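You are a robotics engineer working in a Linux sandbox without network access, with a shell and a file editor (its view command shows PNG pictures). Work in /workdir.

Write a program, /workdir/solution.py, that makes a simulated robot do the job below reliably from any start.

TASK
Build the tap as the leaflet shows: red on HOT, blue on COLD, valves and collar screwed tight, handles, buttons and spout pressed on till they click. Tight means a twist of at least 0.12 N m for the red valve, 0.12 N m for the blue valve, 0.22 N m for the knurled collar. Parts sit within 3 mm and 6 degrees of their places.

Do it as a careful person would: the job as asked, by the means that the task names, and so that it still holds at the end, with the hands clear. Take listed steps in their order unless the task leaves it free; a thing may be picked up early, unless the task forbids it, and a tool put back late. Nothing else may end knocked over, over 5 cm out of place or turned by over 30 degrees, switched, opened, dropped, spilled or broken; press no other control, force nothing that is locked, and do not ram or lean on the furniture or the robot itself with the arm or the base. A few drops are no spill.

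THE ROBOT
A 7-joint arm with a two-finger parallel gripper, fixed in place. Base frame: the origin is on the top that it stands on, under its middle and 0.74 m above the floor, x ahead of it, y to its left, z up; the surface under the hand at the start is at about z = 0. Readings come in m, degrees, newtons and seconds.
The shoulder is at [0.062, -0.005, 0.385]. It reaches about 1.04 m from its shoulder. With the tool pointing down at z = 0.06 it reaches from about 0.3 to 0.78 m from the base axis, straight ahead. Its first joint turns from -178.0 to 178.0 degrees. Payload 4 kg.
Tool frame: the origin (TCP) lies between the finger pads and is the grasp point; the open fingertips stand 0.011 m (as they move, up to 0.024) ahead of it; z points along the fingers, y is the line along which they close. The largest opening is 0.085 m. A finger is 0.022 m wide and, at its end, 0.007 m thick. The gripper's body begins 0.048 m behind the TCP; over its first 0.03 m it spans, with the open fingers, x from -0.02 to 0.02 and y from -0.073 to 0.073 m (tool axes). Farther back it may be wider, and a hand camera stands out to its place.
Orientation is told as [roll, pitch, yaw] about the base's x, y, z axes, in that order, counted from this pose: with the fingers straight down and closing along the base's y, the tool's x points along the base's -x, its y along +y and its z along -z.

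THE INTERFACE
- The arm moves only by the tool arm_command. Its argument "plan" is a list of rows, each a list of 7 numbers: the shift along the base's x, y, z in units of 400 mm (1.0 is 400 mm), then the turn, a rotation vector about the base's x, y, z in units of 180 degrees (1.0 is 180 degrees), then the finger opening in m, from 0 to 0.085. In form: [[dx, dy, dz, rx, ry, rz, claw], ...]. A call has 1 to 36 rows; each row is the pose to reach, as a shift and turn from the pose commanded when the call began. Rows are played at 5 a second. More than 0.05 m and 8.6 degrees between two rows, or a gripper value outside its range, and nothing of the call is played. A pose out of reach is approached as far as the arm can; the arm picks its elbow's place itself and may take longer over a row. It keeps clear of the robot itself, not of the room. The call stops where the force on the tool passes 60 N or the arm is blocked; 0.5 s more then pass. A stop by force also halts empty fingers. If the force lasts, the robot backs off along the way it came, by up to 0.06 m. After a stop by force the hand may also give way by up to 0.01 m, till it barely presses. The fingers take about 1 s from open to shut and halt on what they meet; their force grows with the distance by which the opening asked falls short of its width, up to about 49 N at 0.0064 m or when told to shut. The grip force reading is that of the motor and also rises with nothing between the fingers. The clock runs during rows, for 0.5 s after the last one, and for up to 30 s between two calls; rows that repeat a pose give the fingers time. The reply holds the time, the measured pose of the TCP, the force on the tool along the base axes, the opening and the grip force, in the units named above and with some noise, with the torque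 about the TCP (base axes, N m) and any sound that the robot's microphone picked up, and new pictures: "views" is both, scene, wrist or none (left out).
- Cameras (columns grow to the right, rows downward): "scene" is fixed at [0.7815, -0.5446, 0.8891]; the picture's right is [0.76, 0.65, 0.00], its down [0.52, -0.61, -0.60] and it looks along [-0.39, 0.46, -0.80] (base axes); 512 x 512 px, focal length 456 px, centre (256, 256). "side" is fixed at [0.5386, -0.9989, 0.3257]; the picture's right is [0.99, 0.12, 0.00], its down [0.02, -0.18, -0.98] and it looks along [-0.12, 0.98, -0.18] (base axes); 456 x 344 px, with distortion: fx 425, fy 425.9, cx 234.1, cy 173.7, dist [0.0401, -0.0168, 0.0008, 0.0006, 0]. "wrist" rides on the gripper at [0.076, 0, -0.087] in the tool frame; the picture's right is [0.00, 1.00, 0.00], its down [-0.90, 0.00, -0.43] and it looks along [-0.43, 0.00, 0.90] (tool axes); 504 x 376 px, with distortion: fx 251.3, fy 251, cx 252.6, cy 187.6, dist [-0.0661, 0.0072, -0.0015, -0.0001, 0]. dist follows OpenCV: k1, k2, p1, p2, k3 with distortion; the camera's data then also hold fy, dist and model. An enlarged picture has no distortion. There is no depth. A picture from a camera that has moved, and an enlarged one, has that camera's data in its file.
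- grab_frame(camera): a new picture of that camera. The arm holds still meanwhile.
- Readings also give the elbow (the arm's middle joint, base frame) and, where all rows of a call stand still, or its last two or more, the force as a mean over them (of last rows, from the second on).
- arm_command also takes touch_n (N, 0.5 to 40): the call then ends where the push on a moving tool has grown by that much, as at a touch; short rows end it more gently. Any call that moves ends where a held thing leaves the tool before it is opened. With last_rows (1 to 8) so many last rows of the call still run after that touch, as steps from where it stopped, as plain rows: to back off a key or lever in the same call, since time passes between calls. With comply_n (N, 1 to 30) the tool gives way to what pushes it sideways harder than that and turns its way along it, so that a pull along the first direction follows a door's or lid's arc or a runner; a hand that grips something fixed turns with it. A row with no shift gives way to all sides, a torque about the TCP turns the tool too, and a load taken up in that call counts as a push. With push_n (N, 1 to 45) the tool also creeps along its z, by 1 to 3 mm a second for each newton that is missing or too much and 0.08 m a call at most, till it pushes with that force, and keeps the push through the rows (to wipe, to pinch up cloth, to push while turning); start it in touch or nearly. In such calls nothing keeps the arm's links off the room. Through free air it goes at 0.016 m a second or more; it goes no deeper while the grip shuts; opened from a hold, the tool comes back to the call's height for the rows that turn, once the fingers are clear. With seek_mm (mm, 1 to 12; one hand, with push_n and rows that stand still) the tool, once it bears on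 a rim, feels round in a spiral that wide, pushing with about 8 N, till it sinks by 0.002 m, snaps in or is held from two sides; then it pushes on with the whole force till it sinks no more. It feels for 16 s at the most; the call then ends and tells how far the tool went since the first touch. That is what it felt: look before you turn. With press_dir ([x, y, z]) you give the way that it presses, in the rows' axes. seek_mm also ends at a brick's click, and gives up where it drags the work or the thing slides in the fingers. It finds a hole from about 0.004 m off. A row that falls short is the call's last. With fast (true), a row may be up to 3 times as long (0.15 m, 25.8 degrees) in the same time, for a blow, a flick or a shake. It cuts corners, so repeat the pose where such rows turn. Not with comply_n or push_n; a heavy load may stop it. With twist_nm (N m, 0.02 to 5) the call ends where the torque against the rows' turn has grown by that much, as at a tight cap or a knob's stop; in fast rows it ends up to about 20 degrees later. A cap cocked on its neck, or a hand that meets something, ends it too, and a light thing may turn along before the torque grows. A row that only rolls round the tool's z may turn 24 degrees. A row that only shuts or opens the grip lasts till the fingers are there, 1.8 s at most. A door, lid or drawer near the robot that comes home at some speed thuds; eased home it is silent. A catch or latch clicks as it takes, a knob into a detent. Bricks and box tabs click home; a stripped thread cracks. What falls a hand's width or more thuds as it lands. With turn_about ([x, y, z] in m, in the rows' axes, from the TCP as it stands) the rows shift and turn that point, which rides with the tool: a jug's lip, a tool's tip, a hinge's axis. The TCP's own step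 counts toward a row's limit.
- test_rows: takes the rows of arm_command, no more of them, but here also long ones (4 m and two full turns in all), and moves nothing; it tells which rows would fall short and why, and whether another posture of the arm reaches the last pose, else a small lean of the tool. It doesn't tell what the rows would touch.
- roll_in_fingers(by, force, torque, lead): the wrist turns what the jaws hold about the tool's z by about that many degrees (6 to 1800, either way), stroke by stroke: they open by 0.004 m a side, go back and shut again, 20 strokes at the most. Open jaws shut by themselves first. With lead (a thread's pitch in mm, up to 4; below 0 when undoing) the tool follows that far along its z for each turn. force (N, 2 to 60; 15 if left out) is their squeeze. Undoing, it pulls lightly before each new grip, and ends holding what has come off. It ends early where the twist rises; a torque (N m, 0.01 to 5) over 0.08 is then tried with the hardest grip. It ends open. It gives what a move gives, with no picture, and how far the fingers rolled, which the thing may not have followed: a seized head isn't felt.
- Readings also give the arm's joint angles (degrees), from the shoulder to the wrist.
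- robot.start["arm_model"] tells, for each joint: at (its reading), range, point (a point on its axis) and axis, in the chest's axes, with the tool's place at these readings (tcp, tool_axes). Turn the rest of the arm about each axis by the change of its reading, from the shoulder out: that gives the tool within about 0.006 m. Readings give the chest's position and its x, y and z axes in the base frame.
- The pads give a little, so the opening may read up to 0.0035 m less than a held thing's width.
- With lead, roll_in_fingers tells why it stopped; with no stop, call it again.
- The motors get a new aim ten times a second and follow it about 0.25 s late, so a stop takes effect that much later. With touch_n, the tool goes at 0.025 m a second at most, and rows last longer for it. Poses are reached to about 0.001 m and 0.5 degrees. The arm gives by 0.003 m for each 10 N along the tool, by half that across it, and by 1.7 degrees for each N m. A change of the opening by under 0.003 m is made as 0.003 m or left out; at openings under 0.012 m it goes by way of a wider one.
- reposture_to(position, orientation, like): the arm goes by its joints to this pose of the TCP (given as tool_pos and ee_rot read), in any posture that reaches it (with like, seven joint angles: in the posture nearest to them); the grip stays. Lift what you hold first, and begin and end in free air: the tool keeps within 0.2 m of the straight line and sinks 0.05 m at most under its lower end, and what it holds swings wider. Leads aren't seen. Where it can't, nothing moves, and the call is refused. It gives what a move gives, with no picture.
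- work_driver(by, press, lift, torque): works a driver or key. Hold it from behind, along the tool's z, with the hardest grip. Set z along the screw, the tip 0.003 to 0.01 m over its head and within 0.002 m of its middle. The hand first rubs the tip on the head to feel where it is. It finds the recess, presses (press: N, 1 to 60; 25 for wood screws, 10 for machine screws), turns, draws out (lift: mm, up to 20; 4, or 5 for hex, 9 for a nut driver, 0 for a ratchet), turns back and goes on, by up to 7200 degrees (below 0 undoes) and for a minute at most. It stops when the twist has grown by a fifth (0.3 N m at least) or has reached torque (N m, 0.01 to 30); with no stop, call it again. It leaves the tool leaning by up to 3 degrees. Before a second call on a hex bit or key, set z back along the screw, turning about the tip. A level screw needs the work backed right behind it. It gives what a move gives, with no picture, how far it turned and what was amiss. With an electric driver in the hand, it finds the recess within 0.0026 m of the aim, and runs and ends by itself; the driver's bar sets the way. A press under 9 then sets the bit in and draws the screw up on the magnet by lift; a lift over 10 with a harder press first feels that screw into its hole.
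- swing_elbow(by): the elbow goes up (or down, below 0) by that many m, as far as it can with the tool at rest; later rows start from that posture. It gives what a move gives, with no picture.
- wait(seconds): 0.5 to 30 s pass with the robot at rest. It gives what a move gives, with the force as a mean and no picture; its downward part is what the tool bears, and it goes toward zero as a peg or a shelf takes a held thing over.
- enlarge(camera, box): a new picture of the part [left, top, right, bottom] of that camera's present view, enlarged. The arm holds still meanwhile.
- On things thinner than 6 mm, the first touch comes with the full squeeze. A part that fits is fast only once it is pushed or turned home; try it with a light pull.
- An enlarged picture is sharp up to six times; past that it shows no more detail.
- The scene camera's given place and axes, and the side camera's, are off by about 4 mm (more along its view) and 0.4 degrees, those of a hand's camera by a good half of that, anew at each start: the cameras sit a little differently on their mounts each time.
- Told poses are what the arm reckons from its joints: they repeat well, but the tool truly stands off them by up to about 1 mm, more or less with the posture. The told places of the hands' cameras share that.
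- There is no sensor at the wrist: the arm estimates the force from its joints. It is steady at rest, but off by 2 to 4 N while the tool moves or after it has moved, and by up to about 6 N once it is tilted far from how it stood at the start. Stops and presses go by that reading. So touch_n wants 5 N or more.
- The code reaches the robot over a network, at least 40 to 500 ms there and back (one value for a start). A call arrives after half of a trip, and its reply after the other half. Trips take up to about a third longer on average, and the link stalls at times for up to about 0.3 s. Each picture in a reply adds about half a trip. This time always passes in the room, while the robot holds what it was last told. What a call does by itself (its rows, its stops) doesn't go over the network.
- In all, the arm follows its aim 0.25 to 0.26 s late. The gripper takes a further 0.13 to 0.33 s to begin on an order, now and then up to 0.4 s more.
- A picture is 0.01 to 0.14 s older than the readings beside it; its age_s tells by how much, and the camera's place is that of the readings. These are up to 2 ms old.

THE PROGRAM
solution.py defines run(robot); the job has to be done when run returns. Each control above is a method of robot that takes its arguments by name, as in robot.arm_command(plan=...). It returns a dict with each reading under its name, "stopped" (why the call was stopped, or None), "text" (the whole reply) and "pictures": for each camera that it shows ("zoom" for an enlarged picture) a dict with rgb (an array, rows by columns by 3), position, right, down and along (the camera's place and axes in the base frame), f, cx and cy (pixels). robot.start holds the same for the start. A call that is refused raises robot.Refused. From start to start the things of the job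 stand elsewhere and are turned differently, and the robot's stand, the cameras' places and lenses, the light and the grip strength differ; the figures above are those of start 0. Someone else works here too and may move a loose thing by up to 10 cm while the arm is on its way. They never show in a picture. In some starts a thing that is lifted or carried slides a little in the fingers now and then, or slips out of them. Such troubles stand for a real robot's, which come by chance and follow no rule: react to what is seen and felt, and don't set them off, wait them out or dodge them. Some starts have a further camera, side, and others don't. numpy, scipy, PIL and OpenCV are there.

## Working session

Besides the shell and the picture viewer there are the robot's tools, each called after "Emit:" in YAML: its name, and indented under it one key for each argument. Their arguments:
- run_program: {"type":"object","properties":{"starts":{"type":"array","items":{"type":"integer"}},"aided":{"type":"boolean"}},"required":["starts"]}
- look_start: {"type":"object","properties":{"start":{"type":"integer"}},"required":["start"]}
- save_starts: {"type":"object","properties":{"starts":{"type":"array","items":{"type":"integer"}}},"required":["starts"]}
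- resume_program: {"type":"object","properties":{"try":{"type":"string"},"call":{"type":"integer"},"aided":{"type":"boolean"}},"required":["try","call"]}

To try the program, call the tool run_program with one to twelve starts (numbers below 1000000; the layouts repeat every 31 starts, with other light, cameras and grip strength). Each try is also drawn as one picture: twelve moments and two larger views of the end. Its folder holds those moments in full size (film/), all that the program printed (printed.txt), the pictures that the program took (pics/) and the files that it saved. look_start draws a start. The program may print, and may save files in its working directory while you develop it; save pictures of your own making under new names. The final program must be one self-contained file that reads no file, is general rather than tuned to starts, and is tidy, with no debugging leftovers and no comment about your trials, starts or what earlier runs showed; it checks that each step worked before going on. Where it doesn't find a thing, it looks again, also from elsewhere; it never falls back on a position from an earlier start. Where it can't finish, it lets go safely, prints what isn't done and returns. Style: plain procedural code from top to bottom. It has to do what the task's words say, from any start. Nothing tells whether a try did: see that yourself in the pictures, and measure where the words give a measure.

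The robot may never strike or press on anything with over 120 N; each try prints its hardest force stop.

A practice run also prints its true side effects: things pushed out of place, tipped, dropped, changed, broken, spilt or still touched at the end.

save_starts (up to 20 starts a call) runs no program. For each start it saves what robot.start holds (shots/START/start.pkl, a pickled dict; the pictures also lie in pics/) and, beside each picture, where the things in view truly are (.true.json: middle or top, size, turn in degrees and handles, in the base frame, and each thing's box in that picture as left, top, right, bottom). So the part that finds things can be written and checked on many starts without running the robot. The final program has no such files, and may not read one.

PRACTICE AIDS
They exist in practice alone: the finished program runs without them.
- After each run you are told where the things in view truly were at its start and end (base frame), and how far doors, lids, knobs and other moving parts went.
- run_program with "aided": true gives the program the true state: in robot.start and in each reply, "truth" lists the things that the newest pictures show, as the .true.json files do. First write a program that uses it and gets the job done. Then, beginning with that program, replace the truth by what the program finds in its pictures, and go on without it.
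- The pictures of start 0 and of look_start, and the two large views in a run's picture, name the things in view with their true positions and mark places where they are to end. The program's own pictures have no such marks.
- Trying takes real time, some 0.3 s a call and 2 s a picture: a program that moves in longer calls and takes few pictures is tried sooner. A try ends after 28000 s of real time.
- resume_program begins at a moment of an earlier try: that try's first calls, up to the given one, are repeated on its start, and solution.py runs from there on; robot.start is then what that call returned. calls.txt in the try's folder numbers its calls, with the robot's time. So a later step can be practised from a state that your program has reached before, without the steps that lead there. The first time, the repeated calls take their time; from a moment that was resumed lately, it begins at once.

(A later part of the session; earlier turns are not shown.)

```bash
cd /workdir; cat src/a_geo.py src/b_see.py
```

```text
"""Assemble the kitchen tap as its leaflet shows.

Shapes are given in mm; everything else is in m and degrees. A pose is a 4 x 4 matrix.
The tap's frame has its origin on the table under the middle column, x towards COLD and
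y away from the labels. A part's frame has z along its axis, from the end that goes in first.
"""
import itertools
import math
import re
from types import SimpleNamespace

import cv2
import numpy as np
from scipy.spatial import KDTree
from scipy.spatial.transform import Rotation

MM = 0.001
X, Y, Z = np.eye(3)


# ---------------------------------------------------------------- poses

def shift(*vector):
    pose = np.eye(4)
    pose[:3, 3] = np.ravel(vector)
    return pose


def turn(axis, degrees):
    pose = np.eye(4)
    pose[:3, :3] = cv2.Rodrigues(np.asarray(axis, float) * math.radians(degrees))[0]
    return pose


def turn_about(point, axis, degrees):
    return shift(point) @ turn(axis, degrees) @ shift(-point)


def inverse(pose):
    return np.linalg.inv(pose)


def carry(pose, points):
    return np.asarray(points) @ pose[:3, :3].T + pose[:3, 3]


def norm(vectors):
    return np.linalg.norm(vectors, axis=-1)


def unit(vectors):
    return vectors / (norm(vectors)[..., None] + 1e-15)


def angle_between(a, b):
    return math.degrees(math.acos(np.clip(unit(a) @ unit(b), -1, 1)))


def turn_between(start, end):
    """Rotation vector, in degrees about the base axes, from one pose to another."""
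    return Rotation.from_matrix(end[:3, :3] @ start[:3, :3].T).as_rotvec(degrees=True)


def heading(vector):
    return math.degrees(math.atan2(vector[1], vector[0]))


def wrapped(degrees, period=360):
    return (degrees + period / 2) % period - period / 2


def ramp(values, low, high):
    return np.clip((values - low) / (high - low), 0, 1)


# ---------------------------------------------------------------- shapes

BRASS, RED, BLUE, WHITE, WOOD, PAPER, BACKGROUND, PLAIN = range(8)


def skin(rings, paints):
    """Mesh of quadrilaterals over a stack of closed rings, with one paint for each band."""
    a = np.asarray(rings) * MM
    b = np.roll(a, -1, axis=1)
    faces = np.stack([a[:-1], b[:-1], b[1:], a[1:]], axis=2)
    normals = unit(np.cross(b[1:] - a[:-1], a[1:] - b[:-1]))
    paint = np.repeat(np.array(paints)[:, None], a.shape[1], axis=1)
    edges = np.concatenate([np.stack([a[1:-1], b[1:-1]], 2), np.stack([a[:-1], a[1:]], 2)])
    sides = np.concatenate([np.stack([normals[:-1], normals[1:]], 2),
                            np.stack([normals, np.roll(normals, 1, axis=1)], 2)])
    sharp = (sides[:, :, 0] * sides[:, :, 1]).sum(-1) < 0.82
    sharp[:len(a) - 2] |= paint[:-1] != paint[1:]
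    return {'faces': faces.reshape(-1, 4, 3), 'normals': normals.reshape(-1, 3), 'paint': paint.ravel(),
            'edges': edges.reshape(-1, 2, 3), 'sides': sides.reshape(-1, 2, 3), 'sharp': sharp.ravel()}


def circle(facets):
    angles = np.linspace(0, 2 * math.pi, facets, endpoint=False)
    return np.c_[np.cos(angles), np.sin(angles), 0 * angles]


def turned(profile, facets):
    """Solid of revolution; a profile point is (radius, height, paint from there on)."""
    return skin([circle(facets) * r + Z * z for r, z, _ in profile], [p[2] for p in profile[:-1]])


def block(x, y, z, paint):
    corners = np.array([[x[0], y[0], 0], [x[1], y[0], 0], [x[1], y[1], 0], [x[0], y[1], 0]], float)
    middle = corners * 0 + corners.mean(0)
    return skin([middle + Z * z[0], corners + Z * z[0], corners + Z * z[1], middle + Z * z[1]], [paint] * 3)


def placed(mesh, pose):
    return dict(mesh, faces=carry(pose, mesh['faces']), edges=carry(pose, mesh['edges']),
                normals=mesh['normals'] @ pose[:3, :3].T, sides=mesh['sides'] @ pose[:3, :3].T)


def joined(*meshes):
    return {key: np.concatenate([mesh[key] for mesh in meshes]) for key in meshes[0]}


def surface_points(mesh, spacing):
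    points = []
    for a, b, c, d in mesh['faces']:
        s = np.linspace(0, 1, 2 + int(max(norm(b - a), norm(c - d)) / spacing))[:, None, None]
        t = np.linspace(0, 1, 2 + int(max(norm(d - a), norm(c - b)) / spacing))[None, :, None]
        points.append(((a + (b - a) * s) * (1 - t) + (d + (c - d) * s) * t).reshape(-1, 3))
    points = np.concatenate(points)
    return points[np.sort(np.unique(np.round(points / (0.7 * spacing)), axis=0, return_index=True)[1])]


def painted(paint, *points):
    return [(r, z, paint) for r, z in points]


def valve_mesh(colour, facets, corner=30):
    """The cameras see the hexagon's corners 30 degrees from where the fingers and the table meet them."""
    barrel = painted(colour, (0, 0), (8, 0), (9.4, 1.5)) + painted(BRASS, (9.4, 6), (9.4, 20))
    hexagon = painted(BRASS, (0, 20), (13.85, 20), (13.85, 30), (0, 30))
    stem = painted(colour, (9.4, 30), (9.4, 32.5)) + painted(BRASS, (3.9, 32.5), (3.9, 54.9), (2.6, 56), (0, 56))
    return joined(turned(barrel, facets), placed(turned(hexagon, 6), turn(Z, corner)), turned(stem, facets))


def shroud_mesh(_, facets):
    outside = painted(BRASS, (4.9, 16), (15, 16), (15, 0), (18.5, 0), (18.5, 13.8), (17.5, 14.5), (17.5, 19.2),
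                      (17.1, 20))
    return turned(outside + painted(PLAIN, (4.9, 20), (4.9, 16)), facets)


def handle_mesh(colour, facets):
    hub = (painted(PLAIN, (0, 12), (4.3, 12)) + painted(colour, (4.3, 0), (11, 0))
           + painted(BRASS, (11, 5.6), (11, 21.1), (10.55, 22), (6.9, 22), (6.3, 20.5), (6.3, 15), (0, 15)))
    arm = painted(BRASS, (4.15, 10.3)) + painted(colour, (4.15, 19.1), (5.85, 22.25), (5.85, 26), (2.85, 29), (0, 29))
    arms = [placed(turned(arm, facets // 2), turn(Z, yaw) @ shift(0, 0, 14 * MM) @ turn(Y, 90))
            for yaw in range(0, 360, 90)]
    return joined(turned(hub, facets), *arms)


def button_mesh(colour, facets):
    peg = painted(PLAIN, (0, 0), (4.8, 0), (5.7, 1))
    return turned(peg + painted(colour, (5.7, 5.4), (9.46, 5.4), (9.46, 13.4), (7, 16), (0, 16)), facets)


def liner_mesh(_, facets):
    outside = painted(WHITE, (10.8, 0), (12.9, 0), (12.9, 22.6), (16, 22.6), (16, 31.2), (12.1, 31.2))
    return turned(outside + painted(PLAIN, (10.8, 30.15), (10.8, 0)), facets)


def collar_mesh(_, facets):
    outside = painted(BRASS, (11, 21), (17.5, 21), (17.5, 0), (21.4, 0), (21.4, 23.6), (20.8, 24.2), (12.2, 24.2))
    return turned(outside + painted(PLAIN, (11, 22.9), (11, 21)), facets)


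def spout_line(length):
    """Pose on the spout's centre line, so many mm from its foot; the nozzle is towards -y."""
    bent = np.clip(length - 92.5, 0, 50 * math.pi)
    return (shift(0, -50 * MM, min(length, 92.5) * MM) @ turn(X, math.degrees(bent / 50))
            @ shift(0, 50 * MM, max(length - 92.5 - bent, 0) * MM))


def spout_mesh(_, facets):
    leg = [(10.4, s) for s in range(2, 90, 12)]
    bend = [(10.4, s) for s in np.linspace(92.5, 92.5 + 50 * math.pi, facets)]
    profile = [(0, 0), (9, 0)] + leg + bend + [(10.4, 257.5), (12, 257.5), (12, 270.5), (0, 270.5)]
    rings = [carry(spout_line(s), circle(facets) * r * MM) / MM for r, s in profile]
    return skin(rings, [BRASS] * (len(rings) - 1))


def column_mesh(x, facets):
    side = [(26, 20), (26, 24), (18.45, 29), (18.45, 68.8), (18, 70), (11.25, 70), (10.05, 68.7), (10.05, 50)]
    middle = [(20, 20), (20, 69.3), (19.4, 70), (17.1, 70), (17.1, 80.8), (16.3, 82), (14.2, 82), (13, 81), (13, 50)]
    return placed(turned(painted(BRASS, (0, 20), *(side if x else middle), (0, 50)), facets), shift(x * MM, 0, 0))


def body_mesh(facets):
    pipes = [placed(turned(painted(BRASS, (9, 18), (9, 73)), facets), shift(0, 0, 35 * MM) @ turn(Y, side))
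             for side in (-90, 90)]
    return joined(*pipes, *[column_mesh(x, facets) for x in (-90, 0, 90)])


def labels_mesh():
    labels = [(block(x, (-45, -31), (20, 20.2), colour), block(x, (-50.2, -50), (5, 15), colour))
              for x, colour in (((-112, -68), RED), ((68, 112), BLUE))]
    return joined(*itertools.chain(*labels))


def wood_mesh(length, width, height):
    """A wooden block with the two tabs that bolt it to the table."""
    tabs = [block(sorted([side * length / 2, side * (length / 2 + 21)]), (-11, 11), (0, 4), PLAIN) for side in (-1, 1)]
    return joined(block((-length / 2, length / 2), (-width / 2, width / 2), (0, height), WOOD), *tabs)


def leaflet_mesh():
    """A leaning sheet, ruled into panels, on a flat foot."""
    panels = [block((x, x + 81), (-0.5, 0), z, PAPER) for x in np.arange(-202.5, 200, 81) for z in ((9, 141), (141, 273))]
    sheet = joined(block((-210, 210), (0, 2), (0, 304), PAPER), *panels)
    return joined(placed(sheet, shift(0, -96 * MM, 0) @ turn(X, -30)), block((-210, 210), (-90, 96), (0, 2), PLAIN))


def middle_of(mesh):
    return (mesh['faces'].min((0, 1)) + mesh['faces'].max((0, 1))) / 2


# ---------------------------------------------------------------- pictures

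def camera_pose(picture):
    pose = shift(picture['position'])
    axes = np.array([picture['right'], picture['down'], picture['along']], float).T
    pose[:3, :3] = Rotation.from_matrix(axes).as_matrix()
    return pose


def pixels(view, points):
    local = carry(inverse(view.pose), points)
    return view.f * local[..., :2] / np.maximum(local[..., 2:], 1e-3) + view.centre


def rays(view, uv):
    return np.c_[(uv - view.centre) / view.f, np.ones(len(uv))]


def on_level(view, uv, height):
    way = rays(view, uv) @ view.pose[:3, :3].T
    return view.pose[:3, 3] + way * (height - view.pose[2, 3]) / np.minimum(way[:, 2:], -1e-3)


def in_picture(view, uv, border=0):
    return ((uv >= border) & (uv < np.array(view.rgb.shape[1::-1]) - border)).all(-1)


def gradient_tensor(rgb):
    smooth = cv2.GaussianBlur(rgb.astype(np.float32), (0, 0), 0.9)
    gx, gy = cv2.Sobel(smooth, -1, 1, 0) / 8, cv2.Sobel(smooth, -1, 0, 1) / 8
    return np.dstack([(gx * gx - gy * gy).sum(2), 2 * (gx * gy).sum(2)])


def cast(view, mesh, uv):
    """Depth and paint of the mesh's nearest face at each pixel."""
    local = placed(mesh, inverse(view.pose))
    reach = (local['normals'] * local['faces'][:, 0]).sum(1)
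    corners = view.f * local['faces'][..., :2] / np.maximum(local['faces'][..., 2:], 1e-3) + view.centre
    keep = (reach < 0) & (corners.max(1) >= uv.min(0)).all(1) & (corners.min(1) <= uv.max(0)).all(1)
    corners, span = corners[keep], np.roll(corners[keep], -1, axis=1) - corners[keep]
    lines = np.stack([span[..., 1], -span[..., 0],
                      span[..., 0] * corners[..., 1] - span[..., 1] * corners[..., 0]], 0).transpose(2, 0, 1)
    inside = (np.c_[uv, np.ones(len(uv))] @ lines >= -1e-6).all(0)
    slope = rays(view, uv) @ local['normals'][keep].T
    depth = np.c_[np.where(inside, reach[keep] / np.minimum(slope, -1e-9), np.inf), np.full(len(uv), 1e3)]
    return depth.min(1), np.append(local['paint'][keep], BACKGROUND)[depth.argmin(1)]


def contour(view, mesh, spacing, cover=None):
    """Points on the edges of a mesh that the camera can see, and their normals in the picture."""
    edges = mesh['edges']
    facing = np.einsum('eij,ej->ei', mesh['sides'], view.pose[:3, 3] - edges.mean(1)) > 0
    edges = edges[np.where(mesh['sharp'], facing.any(1), facing[:, 0] != facing[:, 1])]
    ends = pixels(view, edges)
    run = np.append(0, np.cumsum(np.minimum(norm(ends[:, 1] - ends[:, 0]), 1000)))
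    along = np.interp(np.arange(spacing / 2, run[-1], spacing), run, np.arange(len(run)))
    index = along.astype(int)
    points = edges[index, 0] + (edges[index, 1] - edges[index, 0]) * (along - index)[:, None]
    normals = unit(ends[index, 1] - ends[index, 0])[:, ::-1] * [1, -1]
    uv = pixels(view, points)
    seen = in_picture(view, uv, 3)
    if seen.any():
        depth = cast(view, joined(mesh, cover) if cover else mesh, uv[seen])[0]
        seen[seen] = carry(inverse(view.pose), points[seen])[:, 2] < depth + 0.4 * MM
    return points[seen], normals[seen]


def edge_offsets(view, uv, normals, width):
    """For each contour point, how far along its normal the picture has an edge, and how surely."""
    steps = np.arange(-int(2.5 * width) - 2, int(2.5 * width) + 3)
    at = (uv[:, None] + normals[:, None] * steps[:, None] - 0.5).astype(np.float32)
    tensor = cv2.remap(view.tensor, at, None, cv2.INTER_LINEAR)
    nx, ny = normals[:, :1], normals[:, 1:]
    aligned = tensor[..., 0] * (nx * nx - ny * ny) + tensor[..., 1] * 2 * nx * ny
    strength = np.sqrt(np.maximum(aligned, 0))
    before, here, after = strength[:, :-2], strength[:, 1:-1], strength[:, 2:]
    peak = (here > before) & (here >= after) & (aligned > 0.7 * norm(tensor))[:, 1:-1]
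    offsets = steps[1:-1] + np.clip(0.5 * (before - after) / np.minimum(before + after - 2 * here, -1e-6), -1, 1)
    weights = peak * ramp(here, view.grain, 3 * view.grain) * np.exp(-0.5 * (offsets / width) ** 2)
    return (weights * offsets).sum(1) / (weights.sum(1) + 1e-9), weights.max(1)


def fit(views, mesh, pose, play, start=2 * MM, axes=np.eye(4), others=(), sway=(0, 0, 0, 0, 0, 0)):
    """Move a mesh till its edges lie on those in the pictures.

    play is how far it may be off: three shifts and three turns, along the given axes. sway is the same
    for the camera on its mount. Returns the pose and the share of the contour that was found.
    """
    scale = np.array([*play, *sway]) * np.tile(np.repeat([1, math.pi / 180], 3), 2)
    middle = middle_of(mesh)
    covers = [joined(view.arm, *others) for view in views]
    moved = np.zeros(12)
    for blur in np.geomspace(start, 0.15 * MM, 6):
        outlines = [contour(view, placed(mesh, pose), 4, cover) for view, cover in zip(views, covers)]
        outlines = [(view, carry(inverse(pose), points), normals)
                    for view, (points, normals) in zip(views, outlines) if len(points) > 10]
        if not outlines:
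            return pose, 0.0
        for _ in range(4):
            pivot = carry(pose, middle)
            matrix, target, found = np.eye(12), -moved, []
            for view, points, normals in outlines:
                points = carry(pose, points)
                uv, local = pixels(view, points), carry(inverse(view.pose), points)
                width = max(blur * view.f / local[:, 2].mean(), 1.0)
                offsets, weights = edge_offsets(view, uv, normals, width)
                seen = np.c_[normals * view.f, -((uv - view.centre) * normals).sum(1)] / local[:, 2:]
                push = seen @ view.pose[:3, :3].T
                rows = np.c_[push @ axes[:3, :3], np.cross(points - pivot, push) @ axes[:3, :3],
                             -seen, -np.cross(local, seen)] * scale / width
                matrix = matrix + 0.1 * (rows.T * weights) @ rows
                target = target + 0.1 * (rows.T * weights) @ offsets / width
                found.append(weights)
            step = np.linalg.solve(matrix, target)
            moved = moved + step
            slide, spin, camera_slide, camera_spin = (step * scale).reshape(4, 3)
            pose = shift(axes[:3, :3] @ slide) @ turn_about(pivot, axes[:3, :3] @ spin, 180 / math.pi) @ pose
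            for view in views:
                view.pose = view.pose @ shift(camera_slide) @ turn(camera_spin, 180 / math.pi)
    return pose, float(np.concatenate(found).mean())


def new_view(picture, pose, grey, arm):
    tensor = gradient_tensor(picture['rgb'])
    grain = max(1.5, 2.5 * math.sqrt(np.percentile(norm(tensor), 30)))
    return SimpleNamespace(rgb=picture['rgb'], pose=pose, f=picture['f'], tensor=tensor, grain=grain, grey=grey,
                           centre=np.array([picture['cx'], picture['cy']], float), arm=arm, layers={},
                           clear=np.ones(tensor.shape[:2], np.float32))


def common_colour(rgb):
    return np.median(np.log(rgb[rgb.max(2) > 70] + 12.0), axis=0)


def hide(view, mesh, border, spared=()):
    """Mark what a mesh covers in the picture, and so many pixels round it, as telling nothing."""
    local = placed(mesh, inverse(view.pose))
    front = ((local['normals'] * local['faces'][:, 0]).sum(1) < 0) & (local['faces'][..., 2] > 0.01).all(1)
    covered = np.zeros(view.clear.shape, np.uint8)
    for corners in np.round(8 * pixels(view, mesh['faces'][front & ~np.isin(mesh['paint'], spared)]) - 4):
        cv2.fillConvexPoly(covered, corners.astype(np.int32), 1, shift=3)
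    view.clear[cv2.dilate(covered, None, iterations=border) > 0] = 0


def evidence(rgb, grey, pixel_size):
    """Layers from -1 to 1: for each paint how far a pixel speaks for it, then the direction of edges."""
    r, g, b = np.moveaxis(np.log(rgb.astype(np.float32) + 12) - grey, 2, 0)
    lit = ramp(np.maximum(r, b), -1.6, -1.2)
    red, blue = lit * ramp(r - 1.25 * g + 0.25 * b, 0.2, 0.4), lit * ramp(b - r, 0.25, 0.55)
    warm = lit * ramp(r - b, 0.08, 0.24) * ramp(r - g, -0.03, 0.03) * (1 - red)
    gold = warm * ramp(g - b, 0.25, 0.5)
    surround = np.log(cv2.medianBlur(rgb[..., 1], min(int(0.04 / pixel_size), 60) * 2 + 1) + 12.0) - grey[1]
    white = ramp(g - surround, 0.04, 0.22) * (1 - ramp(r - b, 0.12, 0.24))
    tensor = gradient_tensor(rgb)
    strength = np.sqrt(norm(tensor))
    edges = tensor * (ramp(strength, 2, 10) / (strength ** 2 + 1e-6))[..., None]
    printed = ramp(cv2.blur(ramp(strength, 3, 8), (7, 7)), 0.2, 0.6) * (1 - gold)
    paints = [warm + gold, 2 * red, 2 * blue, 2 * white, 2 * warm - gold, 2 * printed,
              np.maximum(2 - warm - gold - 2 * red - 2 * blue, 0), 1 + 0 * g]
    return np.dstack([np.dstack(paints) - 1, edges]).astype(np.float32)


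def layers_at(view, point, step):
    """The picture's evidence at about one pixel for each step at that point, and its scale."""
    pixel_size = norm(point - view.pose[:3, 3]) / view.f
    scale = min(1.0, 2 ** (round(2 * math.log2(pixel_size / step)) / 2))
    if scale not in view.layers:
        small = cv2.resize(view.rgb, None, fx=scale, fy=scale, interpolation=cv2.INTER_AREA)
        view.layers[scale] = evidence(small, view.grey, pixel_size / scale)
    clear = cv2.resize(view.clear, None, fx=scale, fy=scale, interpolation=cv2.INTER_AREA)
    return np.pad(view.layers[scale] * clear[..., None], ((1, 1), (1, 1), (0, 0))), scale


def paint_samples(view, mesh, count, cover=None):
    """Points spread over what the camera sees of a mesh and just round it, with their paints."""
    corners = pixels(view, mesh['faces'].reshape(-1, 3))
    low, high = corners.min(0), corners.max(0)
    spacing = math.sqrt((high - low).prod() / count)
    grid = np.stack(np.meshgrid(*[np.arange(a - 1.5 * spacing, b + 2 * spacing, spacing)
                                  for a, b in zip(low, high)]), axis=-1)
    uv = grid.reshape(-1, 2)
    shaded = (mesh['paint'] == WHITE) & (mesh['normals'][:, 2] < 0.6)
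    depth, paints = cast(view, dict(mesh, paint=np.where(shaded, PLAIN, mesh['paint'])), uv)
    on = paints != BACKGROUND
    keep = cv2.dilate(on.reshape(grid.shape[:2]).astype(np.uint8), None, iterations=2).ravel() > 0
    depth[~on] = depth[on].max(initial=0.01)
    if cover:
        keep &= cast(view, cover, uv)[0] > depth
    keep &= paints != PLAIN
    return carry(view.pose, rays(view, uv) * depth[:, None])[keep], paints[keep]


def grid(step, reach, rise=0):
    """Shifts in steps, so far each way over the table and so far up and down."""
    flat, upright = [np.arange(-int(far / step), int(far / step) + 1) * step for far in (reach, rise)]
    return np.stack(np.meshgrid(flat, flat, upright), axis=-1).reshape(-1, 3)


def agreement(view, layers, scale, mesh, slides):
    """For each shift of a mesh, how well its paints and edges agree with a picture's evidence."""
    rim, normals = contour(view, mesh, 2 / scale)
    if len(rim) < 8:
        return np.zeros(len(slides))
    spots, paints = paint_samples(view, mesh, 130)
    lens = np.array([[view.f * scale, 0, view.centre[0] * scale + 1], [0, view.f * scale, view.centre[1] * scale + 1],
                     [0, 0, 1]]) @ view.pose[:3, :3].T
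    points = np.concatenate([spots, rim]) - view.pose[:3, 3]
    u, v, w = (lens @ points.T).astype(np.float32)[..., None] + (lens @ slides.T).astype(np.float32)[:, None]
    cells = (np.clip(v / w, 0, len(layers) - 1).astype(int) * layers.shape[1]
             + np.clip(u / w, 0, layers.shape[1] - 1).astype(int)) * layers.shape[2]
    weights = 1 / np.bincount(paints)[paints] / len(set(paints))
    colour = weights @ layers.take(cells[:len(spots)] + paints[:, None])
    nx, ny = normals.T
    edges = (nx * nx - ny * ny) @ layers.take(cells[len(spots):] + 8) + 2 * nx * ny @ layers.take(cells[len(spots):] + 9)
    return 0.3 * colour + 0.7 * edges / len(rim)


def best_first(matches):
    return sorted(matches, key=lambda match: -match[0])


def search(views, mesh, poses, step, slides):
    """Give each pose the shift that suits the pictures best. Returns their scores and poses, the best first."""
    sheets = [(view, *layers_at(view, carry(poses[0], middle_of(mesh)), step)) for view in views]
    matches = []
    for pose in poses:
        scores = np.mean([agreement(*sheet, placed(mesh, pose), slides) for sheet in sheets], axis=0)
        matches.append((scores.max(), shift(slides[scores.argmax()]) @ pose))
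    return best_first(matches)


def best_match(view, thing, poses, step, reach):
    return search([view], thing.rough, poses, step, grid(step, reach))[0]


def blobs(view, paint, height, step, spacing, within):
    """Places at that height, the strongest first, where the picture shows a paint."""
    layers, scale = layers_at(view, on_level(view, np.array([view.rgb.shape[1::-1]]) / 2, height)[0], step)
    strength = cv2.GaussianBlur(np.maximum(layers[..., paint], 0), (0, 0), 1.5)
    rows, columns = np.nonzero(strength > 0.1)
    points = on_level(view, (np.c_[columns, rows] - 0.5) / scale, height)[np.argsort(-strength[rows, columns])]
    points, places = points[within(points)], []
    while len(points):
        places.append(points[0])
        points = points[norm(points - points[0]) > spacing]
    return places


def colour_match(view, mesh, others=()):
    """From 0 to 1, how well the least fitting of a mesh's paints shows in the picture."""
    layers, scale = layers_at(view, middle_of(mesh), MM)
    spots, paints = paint_samples(view, mesh, 500, joined(view.arm, *others))
    uv = pixels(view, spots)
    seen = in_picture(view, uv, 1) & (paints != BACKGROUND)
    columns, rows = (uv[seen] * scale + 1).astype(int).T
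    values, paints = layers[rows, columns, paints[seen]], paints[seen]
    return min([(1 + values[paints == p].mean()) / 2 for p in set(paints) if (paints == p).sum() > 5], default=0)


def letter_turn(view, button, paint):
    """By how many degrees a button must be turned about its axis for x to be its letter's right, and how surely."""
    x, y = np.meshgrid(*[np.arange(-5.5, 5.55, 0.1)] * 2)
    if paint == RED:
        ink = (abs(x) < 3.3) & (abs(y) < 4) & ((abs(x) > 1.6) | (abs(y) < 0.7))
    else:
        ink = (abs(np.hypot(x, y) - 2.9) < 0.75) & ((x < 0) | (abs(y) > 1.2))
    letter = cv2.GaussianBlur(ink.astype(np.float32), (0, 0), 2)[8:-8, 8:-8]
    face, green = np.dstack([x, y, 16 + 0 * x]) * MM, view.rgb[..., 1].astype(np.float32)
    scores = []
    for degrees in range(-180, 180):
        uv = pixels(view, carry(button @ turn(Z, degrees), face)) - 0.5
        patch = cv2.remap(green, uv.astype(np.float32), None, cv2.INTER_LINEAR)
        scores.append(cv2.matchTemplate(patch, letter, cv2.TM_CCOEFF_NORMED).max())
    return int(np.argmax(scores)) - 180, max(scores)


def ink_share(view, labels, others):
    """How much of the labels' places shows their colours."""
    layers, scale = layers_at(view, middle_of(labels), 0.5 * MM)
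    spots, paints = paint_samples(view, labels, 6000)
    uv = pixels(view, spots)
    seen = in_picture(view, uv, 1) & (paints != BACKGROUND)
    columns, rows = (uv[seen] * scale + 1).astype(int).T
    return np.maximum(layers[rows, columns, paints[seen]], 0).sum() / max(seen.sum(), 1)
```

```bash
cd /workdir; cat src/c_things.py src/d_arm.py
```

```text
# ---------------------------------------------------------------- things

ROUND = range(0, 360, 15)


def resting(mesh, tilt, yaw):
    """Pose of a mesh that is tipped by that much and rests with its middle over the origin."""
    pose = turn(Z, yaw) @ tilt @ shift(-middle_of(mesh))
    return shift(0, 0, -carry(pose, mesh['faces'])[..., 2].min()) @ pose


def new_thing(name, mesh, rough, paint, step, reach, rests):
    """step and reach tell how finely and how far round a patch of its paint a thing is looked for."""
    return SimpleNamespace(name=name, kind=name, mesh=mesh, rough=rough, paint=paint, step=step * MM, reach=reach * MM,
                           rests=rests, tumbles=[], points=surface_points(rough, min(step, 6) * MM), pose=None,
                           size=norm(np.ptp(mesh['faces'], axis=(0, 1))), last_seen=None, done=False)


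def new_fixtures():
    board, rack, holder = wood_mesh(280, 100, 20), wood_mesh(120, 40, 16), wood_mesh(50, 50, 32)
    sheet, half_round = leaflet_mesh(), [turn(Z, yaw) for yaw in range(0, 180, 12)]
    return (new_thing('tap', joined(body_mesh(32), board), joined(body_mesh(10), board), BRASS, 7, 70, half_round),
            new_thing('leaflet', sheet, sheet, PAPER, 8, 110, [turn(Z, yaw) for yaw in range(-32, 33, 4)]),
            new_thing('rack', rack, rack, WOOD, 5, 50, half_round),
            new_thing('holder', holder, holder, WOOD, 4, 30, half_round))


def waist(centre, width, depth, turns, across=X, cost=0, span=(0, 0)):
    """Places to grip, repeated round a part's axis.

    depth is how far the pads reach below the centre; span tells from where to where along the axis they can bear.
    """
    bearing = centre + Z * np.linspace(*span, 6)[:, None]
    return [SimpleNamespace(centre=carry(pose, centre) * MM, bearing=carry(pose, bearing) * MM, across=carry(pose, across),
                            width=width * MM, depth=depth * MM, cost=cost) for pose in (turn(Z, degrees) for degrees in turns)]


def ends(length, depth):
    """Places to grip a part that lies on its side from end to end."""
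    return waist((0, 0, length / 2), length, depth, [0], Z, 1) + waist((0, 0, length / 2), length, depth, [0], -Z, 1)


def waists_of(kind):
    if kind == 'valve':
        return (waist((0, 0, 33), 27.7, 10, range(0, 360, 60), span=(-13, -3)) + ends(56, 5.5)
                + waist((0, 0, 33), 24, 10, range(30, 360, 60), span=(-13, -3))
                + waist((0, 0, 45), 7.8, 9, range(0, 360, 30), cost=3, span=(-10, 10))
                + waist((0, 0, 7), 18.8, 9, range(0, 360, 30), cost=3, span=(-5, 10)))
    if kind == 'handle':
        return (waist((0, 0, 14), 58, 9, range(0, 360, 90)) + waist((0, 24, 14), 11.7, 8, range(0, 360, 90))
                + waist((0, 24, 14), 11.7, 8, range(0, 360, 90), -X))
    if kind == 'spout':
        along = [place for pose in map(spout_line, (40, 120, 150, 180, 210, 240)) for way in (1, -1)
                 for place in waist(pose[:3, 3] / MM, 22, 8, [0], way * pose[:3, 1], 4)]
        return (waist((0, -3, 105), 21, 15, [0]) + waist((0, -3, 105), 21, 15, [0], -X, 1)
                + waist((0, -4.8, 114), 21, 12, [0], X, 1) + waist((0, -4.8, 114), 21, 12, [0], -X, 2)
                + waist((0, 0, 75), 21, 8, ROUND, cost=3, span=(-10, 10)) + along)
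    height, width, depth, span, length = {'shroud': (10, 37, 7, (-10, 4), 20), 'button': (10, 19, 4.5, (-4.5, 3.5), 16),
                                          'liner': (27, 32, 4.5, (-4, 4), 31.2), 'collar': (17, 42.8, 7.5, (-17, 6), 24.2)}[kind]
    return waist((0, 0, height), width, depth, ROUND, span=span) + ends(length, 4.5 if kind == 'button' else 7)


def new_part(kind, paint, x):
    """landing is the height at which a part comes to rest on the tap, home that at which it is fast."""
    make, step, reach, period, tilts, landing, home = {
        'valve': (valve_mesh, 3, 33, 60, [(X, 90), (X, 0)], 55, 50),
        'shroud': (shroud_mesh, 2.5, 20, 15, [(X, 0), (X, 90), (X, 180)], 70, 70),
        'handle': (handle_mesh, 3, 33, 90, [(X, 0), (X, 180), (X, 27), (X, 153)], 94.8, 93),
        'button': (button_mesh, 2, 12, 15, [(X, 0), (X, 90), (X, 50), (X, 180)], 112, 110),
        'liner': (liner_mesh, 2.5, 20, 15, [(X, 0), (X, 82), (X, 180)], 79, 60),
        'collar': (collar_mesh, 2.5, 25, 15, [(X, 0), (X, 90), (X, 180)], 75.2, 70.5),
        'spout': (spout_mesh, 5, 90, 360, [(X, 3), (Y, 90), (Y, -90)], 54.5, 52.5)}[kind]
    mesh = make(paint, 32)
    solid = valve_mesh(paint, 32, 0) if kind == 'valve' else mesh
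    rests = [[resting(solid, turn(axis, tilt), yaw) for yaw in range(0, 360 if tilt % 180 else period, 15)]
             for axis, tilt in tilts]
    if kind == 'spout':
        rests[0] = [shift(0, 0, 4 * MM) @ rest for rest in rests[0]]
    name = {RED: 'red ', BLUE: 'blue '}.get(paint, '') + kind + {-90: ' on HOT', 0: '', 90: ' on COLD'}[x]
    part = new_thing(name, mesh, make(paint, 12), paint, step, reach, rests[0])
    part.kind, part.solid, part.period, part.tumbles = kind, solid, period, sum(rests[1:], [])
    part.x, part.landing, part.home = x * MM, landing * MM, home * MM
    part.spins = {'handle': (0, 90, 180, 270), 'button': (0, 180) if paint == RED else (0,), 'spout': (0,)}.get(kind, ROUND)
    part.waists = waists_of(kind)
    return part


def new_parts():
    """The parts in the order of the leaflet."""
    return [new_part(*part) for part in (
        ('valve', RED, -90), ('valve', BLUE, 90), ('shroud', BRASS, -90), ('shroud', BRASS, 90),
        ('handle', RED, -90), ('handle', BLUE, 90), ('button', RED, -90), ('button', BLUE, 90),
        ('liner', WHITE, 0), ('collar', BRASS, 0), ('spout', BRASS, 0))]


def attitudes(part):
    """Poses of a part with its middle at the origin, turned every way in steps of about 20 degrees."""
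    return [turn(Z, yaw) @ turn(X, tilt) @ turn(Z, spin) @ shift(-middle_of(part.mesh)) for tilt in range(0, 181, 18)
            for yaw in np.linspace(0, 360, max(round(18 * math.sin(math.radians(tilt))), 1), endpoint=False)
            for spin in np.linspace(0, part.period, round(part.period / 22), endpoint=False)]


def centre_of(thing, pose=None):
    return carry(thing.pose if pose is None else pose, middle_of(thing.mesh))


# ---------------------------------------------------------------- the arm

class Mishap(Exception):
    """A step did not go as it should."""


now = SimpleNamespace()

SHOULDER = np.array([0.06, 0, 0.3847])
UPPER_ARM, FOREARM, HAND = 0.4207, 0.3144, 0.3093
JOINT_LOW, JOINT_HIGH = np.array([(-165, 165), (-120, 120), (-1, 1), (12, 140), (-165, 165), (-110, 110), (-160, 160)]).T
LEVERS = np.radians([0.9, 0.9, 0.6, 0.65, 0.35, 0.35, 0.13])
CORNERS = np.array(list(itertools.product((0, 1), repeat=3)))[:, None]
STAND = surface_points(joined(block((-105, 125), (-130, 227), (0, 102), PLAIN), block((5, 115), (-55, 55), (100, 450), PLAIN),
                              block((-90, -20), (140, 210), (100, 900), PLAIN)), 12 * MM)


def tool_pose(joints):
    a, b, c, d, e, f, g = joints
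    upper = shift(SHOULDER) @ turn(Z, a) @ shift(0, -0.0117, 0) @ turn(Y, b) @ turn(Z, -c)
    fore = upper @ shift(0, 0.0127, UPPER_ARM) @ turn(Y, d) @ turn(Z, -e)
    return fore @ shift(0, 0, FOREARM) @ turn(Y, f) @ turn(Z, 180 - g) @ shift(0, 0, HAND)


def postures(tool):
    """The sets of joint angles that reach a pose with the elbow straight up and with room to spare."""
    wrist = tool[:3, 3] - HAND * tool[:3, 2] - SHOULDER
    bend = math.acos(np.clip((wrist @ wrist - UPPER_ARM ** 2 - FOREARM ** 2) / (2 * UPPER_ARM * FOREARM), -1, 1))
    lean = (math.atan2(math.hypot(*wrist[:2]), wrist[2])
            - math.atan2(FOREARM * math.sin(bend), UPPER_ARM + FOREARM * math.cos(bend)))
    a, b, d = heading(wrist), math.degrees(lean), math.degrees(bend)
    rest = (turn(Z, a) @ turn(Y, b + d))[:3, :3].T @ tool[:3, :3]
    e, f, g = -heading(rest[:, 2]), math.degrees(math.acos(np.clip(rest[2, 2], -1, 1))), heading(rest[2])
    both = wrapped(np.array([[a, b, 0, d, e, f, g], [a, b, 0, d, e + 180, -f, g + 180]]))
    return list(both[((both > JOINT_LOW) & (both < JOINT_HIGH)).all(1)])


def joint_span(start, end):
    return np.abs(end - start).max()


def fingertip(opening):
    """How far the fingertips stand ahead of the grasp point."""
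    return math.sqrt(0.0575 ** 2 - (opening / 2 - 0.0066) ** 2) - 0.0338


def arm_boxes(joints, opening):
    """Low and high corners of boxes in the tool's frame: fingers, gripper, camera, wrist and forearm."""
    w, t = opening / 2 / MM, fingertip(opening) / MM
    finger = [((-11, w, t - 38), (11, w + 7, t)), ((-11, w + 7, t - 38), (11, w + 14, t - 6)),
              ((-17, w, -48), (17, w + 34, t - 37)), ((-22, w + 6, -48), (22, 64 + w / 4, max(t - 59, -47)))]
    other = [((low[0], -high[1], low[2]), (high[0], -low[1], high[2])) for low, high in finger]
    body = [((-22, -64 - w / 4, -98), (22, 64 + w / 4, -47)), ((-60, -48, -170), (42, 48, -78)),
            ((35, -20, -126), (105, 20, -76)), ((30, -52, -170), (80, 52, -134)), ((-52, -52, -365), (52, 52, -170))]
    forearm = (turn(Y, joints[5]) @ turn(Z, 180 - joints[6]))[2, :3]
    links = [(centre - 55, centre + 55) for centre in (-Z * HAND / MM - forearm * along for along in (100, 200))]
    return np.array(finger + other + body + links) * MM


def present_boxes(joints):
    """The arm's boxes, and after them those of the part that it holds."""
    pieces = np.array_split(carry(now.hold, now.held.points), 1 + int(now.held.size / 0.04)) if now.held else []
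    return np.array([*arm_boxes(joints, now.width), *[(piece.min(0), piece.max(0)) for piece in pieces]])


def known_things(*left_out):
    return [thing for thing in now.things
            if thing.pose is not None and thing is not now.held and all(thing is not other for other in left_out)]


def obstacles(*left_out):
    return np.concatenate([STAND] + [carry(thing.pose, thing.points) for thing in known_things(*left_out)])


def clearance(tool, boxes, points, enough):
    """Distance from boxes that ride on the tool to the nearest point, up to enough."""
    local = tool[:3, :3].T @ (points - tool[:3, 3]).T
    for group in (boxes[:8], boxes[8:13], boxes[13:]):
        low, high = group[:, 0, :, None], group[:, 1, :, None]
        near = local[:, ((local > low.min(0) - enough) & (local < high.max(0) + enough)).all(0)]
        outside = np.maximum(np.maximum(low - near, near - high), 0)
        enough = min(enough, math.sqrt((outside ** 2).sum(1).min(initial=1)))
    return enough


def headroom(tool, boxes):
    """Height of the boxes over the table; nothing, where they leave the space round the tap."""
    corners = carry(tool, boxes[:, 0] + CORNERS * (boxes[:, 1] - boxes[:, 0]))
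    if now.tap.pose is not None and (carry(inverse(now.tap.pose), corners[:, :13])[..., :2] > (0.68, 0.46)).any():
        return 0
    return corners[..., 2].min()


def take_readings(reply):
    now.tool = shift(reply['tool_pos'])
    now.tool[:3, :3] = Rotation.from_euler('xyz', reply['ee_rot'], degrees=True).as_matrix() * [-1, 1, -1]
    now.joints, now.force = np.array(reply['joint angles']), np.array(reply['force'])
    now.width, now.stop = min(reply['gripper_width'], 0.085), reply['stopped']
    for sound in re.findall('snap|click|pop', str(reply.get('heard'))):
        now.clicked = sound != 'pop'


def miss(goal):
    """How far the fingers are from where they would be in that pose."""
    return norm(goal[:3, 3] - now.tool[:3, 3]) + 0.03 * math.radians(norm(turn_between(now.tool, goal)))


def command(control, aim=None, **arguments):
    """Call a control. Rows count from the pose last commanded, so that is kept track of as now.aim."""
    try:
        take_readings(getattr(now.robot, control)(**arguments))
    except now.robot.Refused as refusal:
        raise Mishap(f'{control} was refused: {refusal}')
    if aim is None or now.stop or miss(aim) > 3 * MM:
        now.aim, now.aim_weight = now.tool, 0
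    else:
        now.aim_weight = 8 if control == 'reposture_to' else now.aim_weight + 1
        now.aim = shift((now.tool[:3, 3] - aim[:3, 3]) / now.aim_weight) @ aim


def stand_still():
    command('arm_command', now.aim, plan=[[0, 0, 0, 0, 0, 0, now.opening]])


def push_down(force, **options):
    """Open fingers spread a little under the load, and are left so lest they drag what they bear on."""
    command('arm_command', plan=[[0, 0, 0, 0, 0, 0, now.opening]] * 12, push_n=force, press_dir=[0, 0, -1], **options)
    if now.opening:
        now.opening = now.width


def set_fingers(opening):
    if abs(opening - now.opening) > MM:
        now.opening = float(min(opening, 0.085))
        stand_still()


def move(goal, step=0.04, **options):
    """Move the hand along a straight line. It may be stopped by a touch that is asked for, but by nothing else."""
    slide, spin = goal[:3, 3] - now.aim[:3, 3], turn_between(now.aim, goal)
    count = min(36, 1 + int(max(norm(slide) / step, norm(spin) / 8)))
    shares = np.arange(1, count + 1)[:, None] / count
    plan = np.c_[shares * slide / 0.4, shares * spin / 180, 0 * shares + now.opening]
    command('arm_command', goal, plan=plan.tolist(), **options)
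    if now.stop and not options:
        raise Mishap(now.stop)


def lifted(pose, height):
    return shift(0, 0, height) @ pose


def settle(goal):
    for _ in range(3):
        move(goal)
        if miss(goal) < MM:
            return
    if miss(goal) > 3 * MM:
        raise Mishap('the hand does not get to its place')


def ease_off():
    """Raise the hand till it hardly presses."""
    for _ in range(3):
        if now.force[2] > 6:
            move(lifted(now.aim, (now.force[2] - 3) * 0.3 * MM))


def line_is_clear(start, end, joints, points):
    """Whether the hand can go straight without coming much nearer to anything than it is at the start."""
    boxes, slide, spin = present_boxes(joints), end[:3, 3] - start[:3, 3], turn_between(start, end)
    needed = clearance(start, boxes, points, 12 * MM) - 2 * MM
    for share in np.linspace(0, 1, 2 + int(norm(slide) / 0.01 + norm(spin) / 3))[1:]:
        tool = shift(share * slide) @ turn_about(start[:3, 3], spin, share) @ start
        if clearance(tool, boxes, points, 12 * MM) < needed or headroom(tool, boxes) <= 0:
            return False
    return True


def swing_top(start, end, points):
    """How high the hand gets in a swing between two postures; infinite if it comes near anything."""
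    way, top = np.linspace(start, end, 2 + int(np.abs(end - start) @ LEVERS / 0.025)), 0
    for joints in [*way[::-4], *way]:
        tool, boxes = tool_pose(joints), present_boxes(joints)
        if headroom(tool, boxes) < 0.03 or clearance(tool, boxes, points, 0.02) < 0.02:
            return math.inf
        top = max(top, tool[2, 3])
    return top


def ways_out(tool, joints, points):
    """Poses, with their joint angles, to which the hand can back straight off; the nearest first."""
    inwards = unit(SHOULDER - tool[:3, 3]) * (1, 1, 0)
    for distance in (0.04, 0.08, 0.14, 0.2):
        for way in (Z, -tool[:3, 2], unit(Z + inwards), unit(0.3 * Z - tool[:3, 2] * (1, 1, 0))):
            pose = shift(distance * way) @ tool
            nearest = min(postures(pose), key=lambda other: joint_span(joints, other), default=None)
            if nearest is not None and line_is_clear(tool, pose, joints, points):
                yield pose, nearest
                break


def back_off():
    for pose, _ in list(itertools.islice(ways_out(now.tool, now.joints, obstacles()), 2))[-1:]:
        move(pose)


def spread_fingers(opening):
    """Set the empty fingers, at a distance from whatever they would meet."""
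    if clearance(now.tool, arm_boxes(now.joints, opening), obstacles(), 3 * MM) < 3 * MM and opening > now.opening:
        back_off()
    set_fingers(opening)


def swing(end):
    """Go to these joint angles, all joints together, in stages that tip a held part only a little."""
    downs = [tool_pose(joints)[2, :3] for joints in np.linspace(now.joints, end, 12)]
    tipping = sum(angle_between(a, b) for a, b in zip(downs, downs[1:])) if now.held else 0
    for joints in np.linspace(now.joints, end, 2 + int(max(joint_span(now.joints[:6], end[:6]) / 60, tipping / 30)))[1:]:
        tool = tool_pose(joints)
        orientation = Rotation.from_matrix(tool[:3, :3] * [-1, 1, -1]).as_euler('xyz', degrees=True)
        try:
            command('reposture_to', tool, position=tool[:3, 3].tolist(), orientation=orientation.tolist(),
                    like=joints.tolist())
        except Mishap:
            for step in np.linspace(now.joints, joints, 6)[1:]:
                move(tool_pose(step))
        if now.stop:
            raise Mishap(now.stop)


def routes(first, last):
    """Ways between two postures, as lists of postures: direct, or by a posture near the middle."""
    yield [first, last]
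    for b, d, e, f in itertools.product((0, -8, -16, -26, -40), (0, -20, 20), (0, -50, 50), (0, -30, 30)):
        bend = (first + last) / 2 * (1, 1, 0, 1, 1, 1, 1) + (0, b, 0, d, e, f, 0)
        if ((bend > JOINT_LOW) & (bend < JOINT_HIGH)).all():
            yield [first, bend, last]


def best_route(goal, joints, points, reluctance):
    """The pose to back off to and the postures to swing through on a short, low and clear way to a goal."""
    def judge(option):
        top = max(swing_top(a, b, points) for a, b in zip(option[1], option[1][1:]))
        return (10 if now.held else 1) * (top - max(now.tool[2, 3], goal[2, 3])), option

    def clear_ends(pose, posture):
        found = ((other, angles, norm(other[:3, 3] - pose[:3, 3]))
                 for other, angles in itertools.chain([(pose, posture)], ways_out(pose, posture, points)))
        return list(itertools.islice((end for end in found if swing_top(end[1], end[1], points) < math.inf), 3))

    return cheapest([(reluctance * out + 2 * back + norm(np.diff(route, axis=0) * LEVERS).sum() + 0.1 * len(route),
                      (pose, route)) for (pose, first, out), (_, last, back)
                     in itertools.product(clear_ends(now.tool, now.joints), clear_ends(goal, joints))
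                     for route in routes(first, last)], judge, 0.1)[1]


def travel(goal, joints):
    """Take the hand to a pose and posture by a way that is clear of everything known."""
    points = obstacles()
    if (miss(goal) < 0.1 and norm(turn_between(now.tool, goal)) < 20 and joint_span(now.joints, joints) < 70
            and line_is_clear(now.tool, goal, joints, points)):
        return move(goal)
    for reluctance in (2, 100, 100):
        start, route = best_route(goal, joints, points, reluctance) or (None, None)
        if route is None:
            break
        if miss(start) < MM:
            for posture in route[1:]:
                swing(posture)
            return move(goal)
        move(start)
    raise Mishap('there is no clear way for the arm')


def cheapest(options, judge, slack=0.5):
    """Of (cost, option) pairs the best, as (cost, result); judge(option) gives a further cost and the result."""
    best, possible = (math.inf, None), 0
    for cost, option in sorted(options, key=lambda pair: pair[0]):
        if cost + slack >= best[0] or possible >= 16:
            break
        further, result = judge(option)
        possible += further < math.inf
        if cost + further < best[0]:
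            best = (cost + further, result)
    return best


def awkwardness(tool, rise, start):
    """Cost of working with the hand between a pose and one so much higher, and the joint angles at the top."""
    best = (math.inf, None)
    for low, high in itertools.product(postures(tool), postures(lifted(tool, rise))):
        cost = (0.8 * (angle_between(tool[:3, 2], -Z) / 30) ** 2 + joint_span(start, high) / 120
                + (joint_span(low, high) / 40) ** 2 + 1 - ramp(min(abs(low[5]), abs(high[5])), 3, 18))
        best = min(best, (cost, high), key=lambda pair: pair[0])
    return best


def go_to_any(poses, costs, rise=0):
    """Travel to the handiest of some poses, or so much above it. Returns the one chosen."""
    points = obstacles()

    def judge(option):
        top = lifted(option[0], rise)
        boxes = present_boxes(option[1])
        gap = min(clearance(top, boxes, points, 0.02), headroom(top, boxes))
        return (0.02 - gap) * 100 if gap > 5 * MM else math.inf, option

    rated = [(awkwardness(pose, rise, now.joints), pose) for pose in poses]
    choice = cheapest([(cost + more, (pose, joints)) for ((cost, joints), pose), more in zip(rated, costs)], judge)[1]
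    if choice is None:
        raise Mishap('the place is out of reach')
    travel(lifted(choice[0], rise), choice[1])
    return choice[0]


def hand_pose(point, side, tilt=0):
    """The tool at a point, with its camera towards that side; tilt lifts the camera."""
    return shift(point) @ turn(Z, side) @ turn(Y, -tilt) @ turn(X, 180)
```

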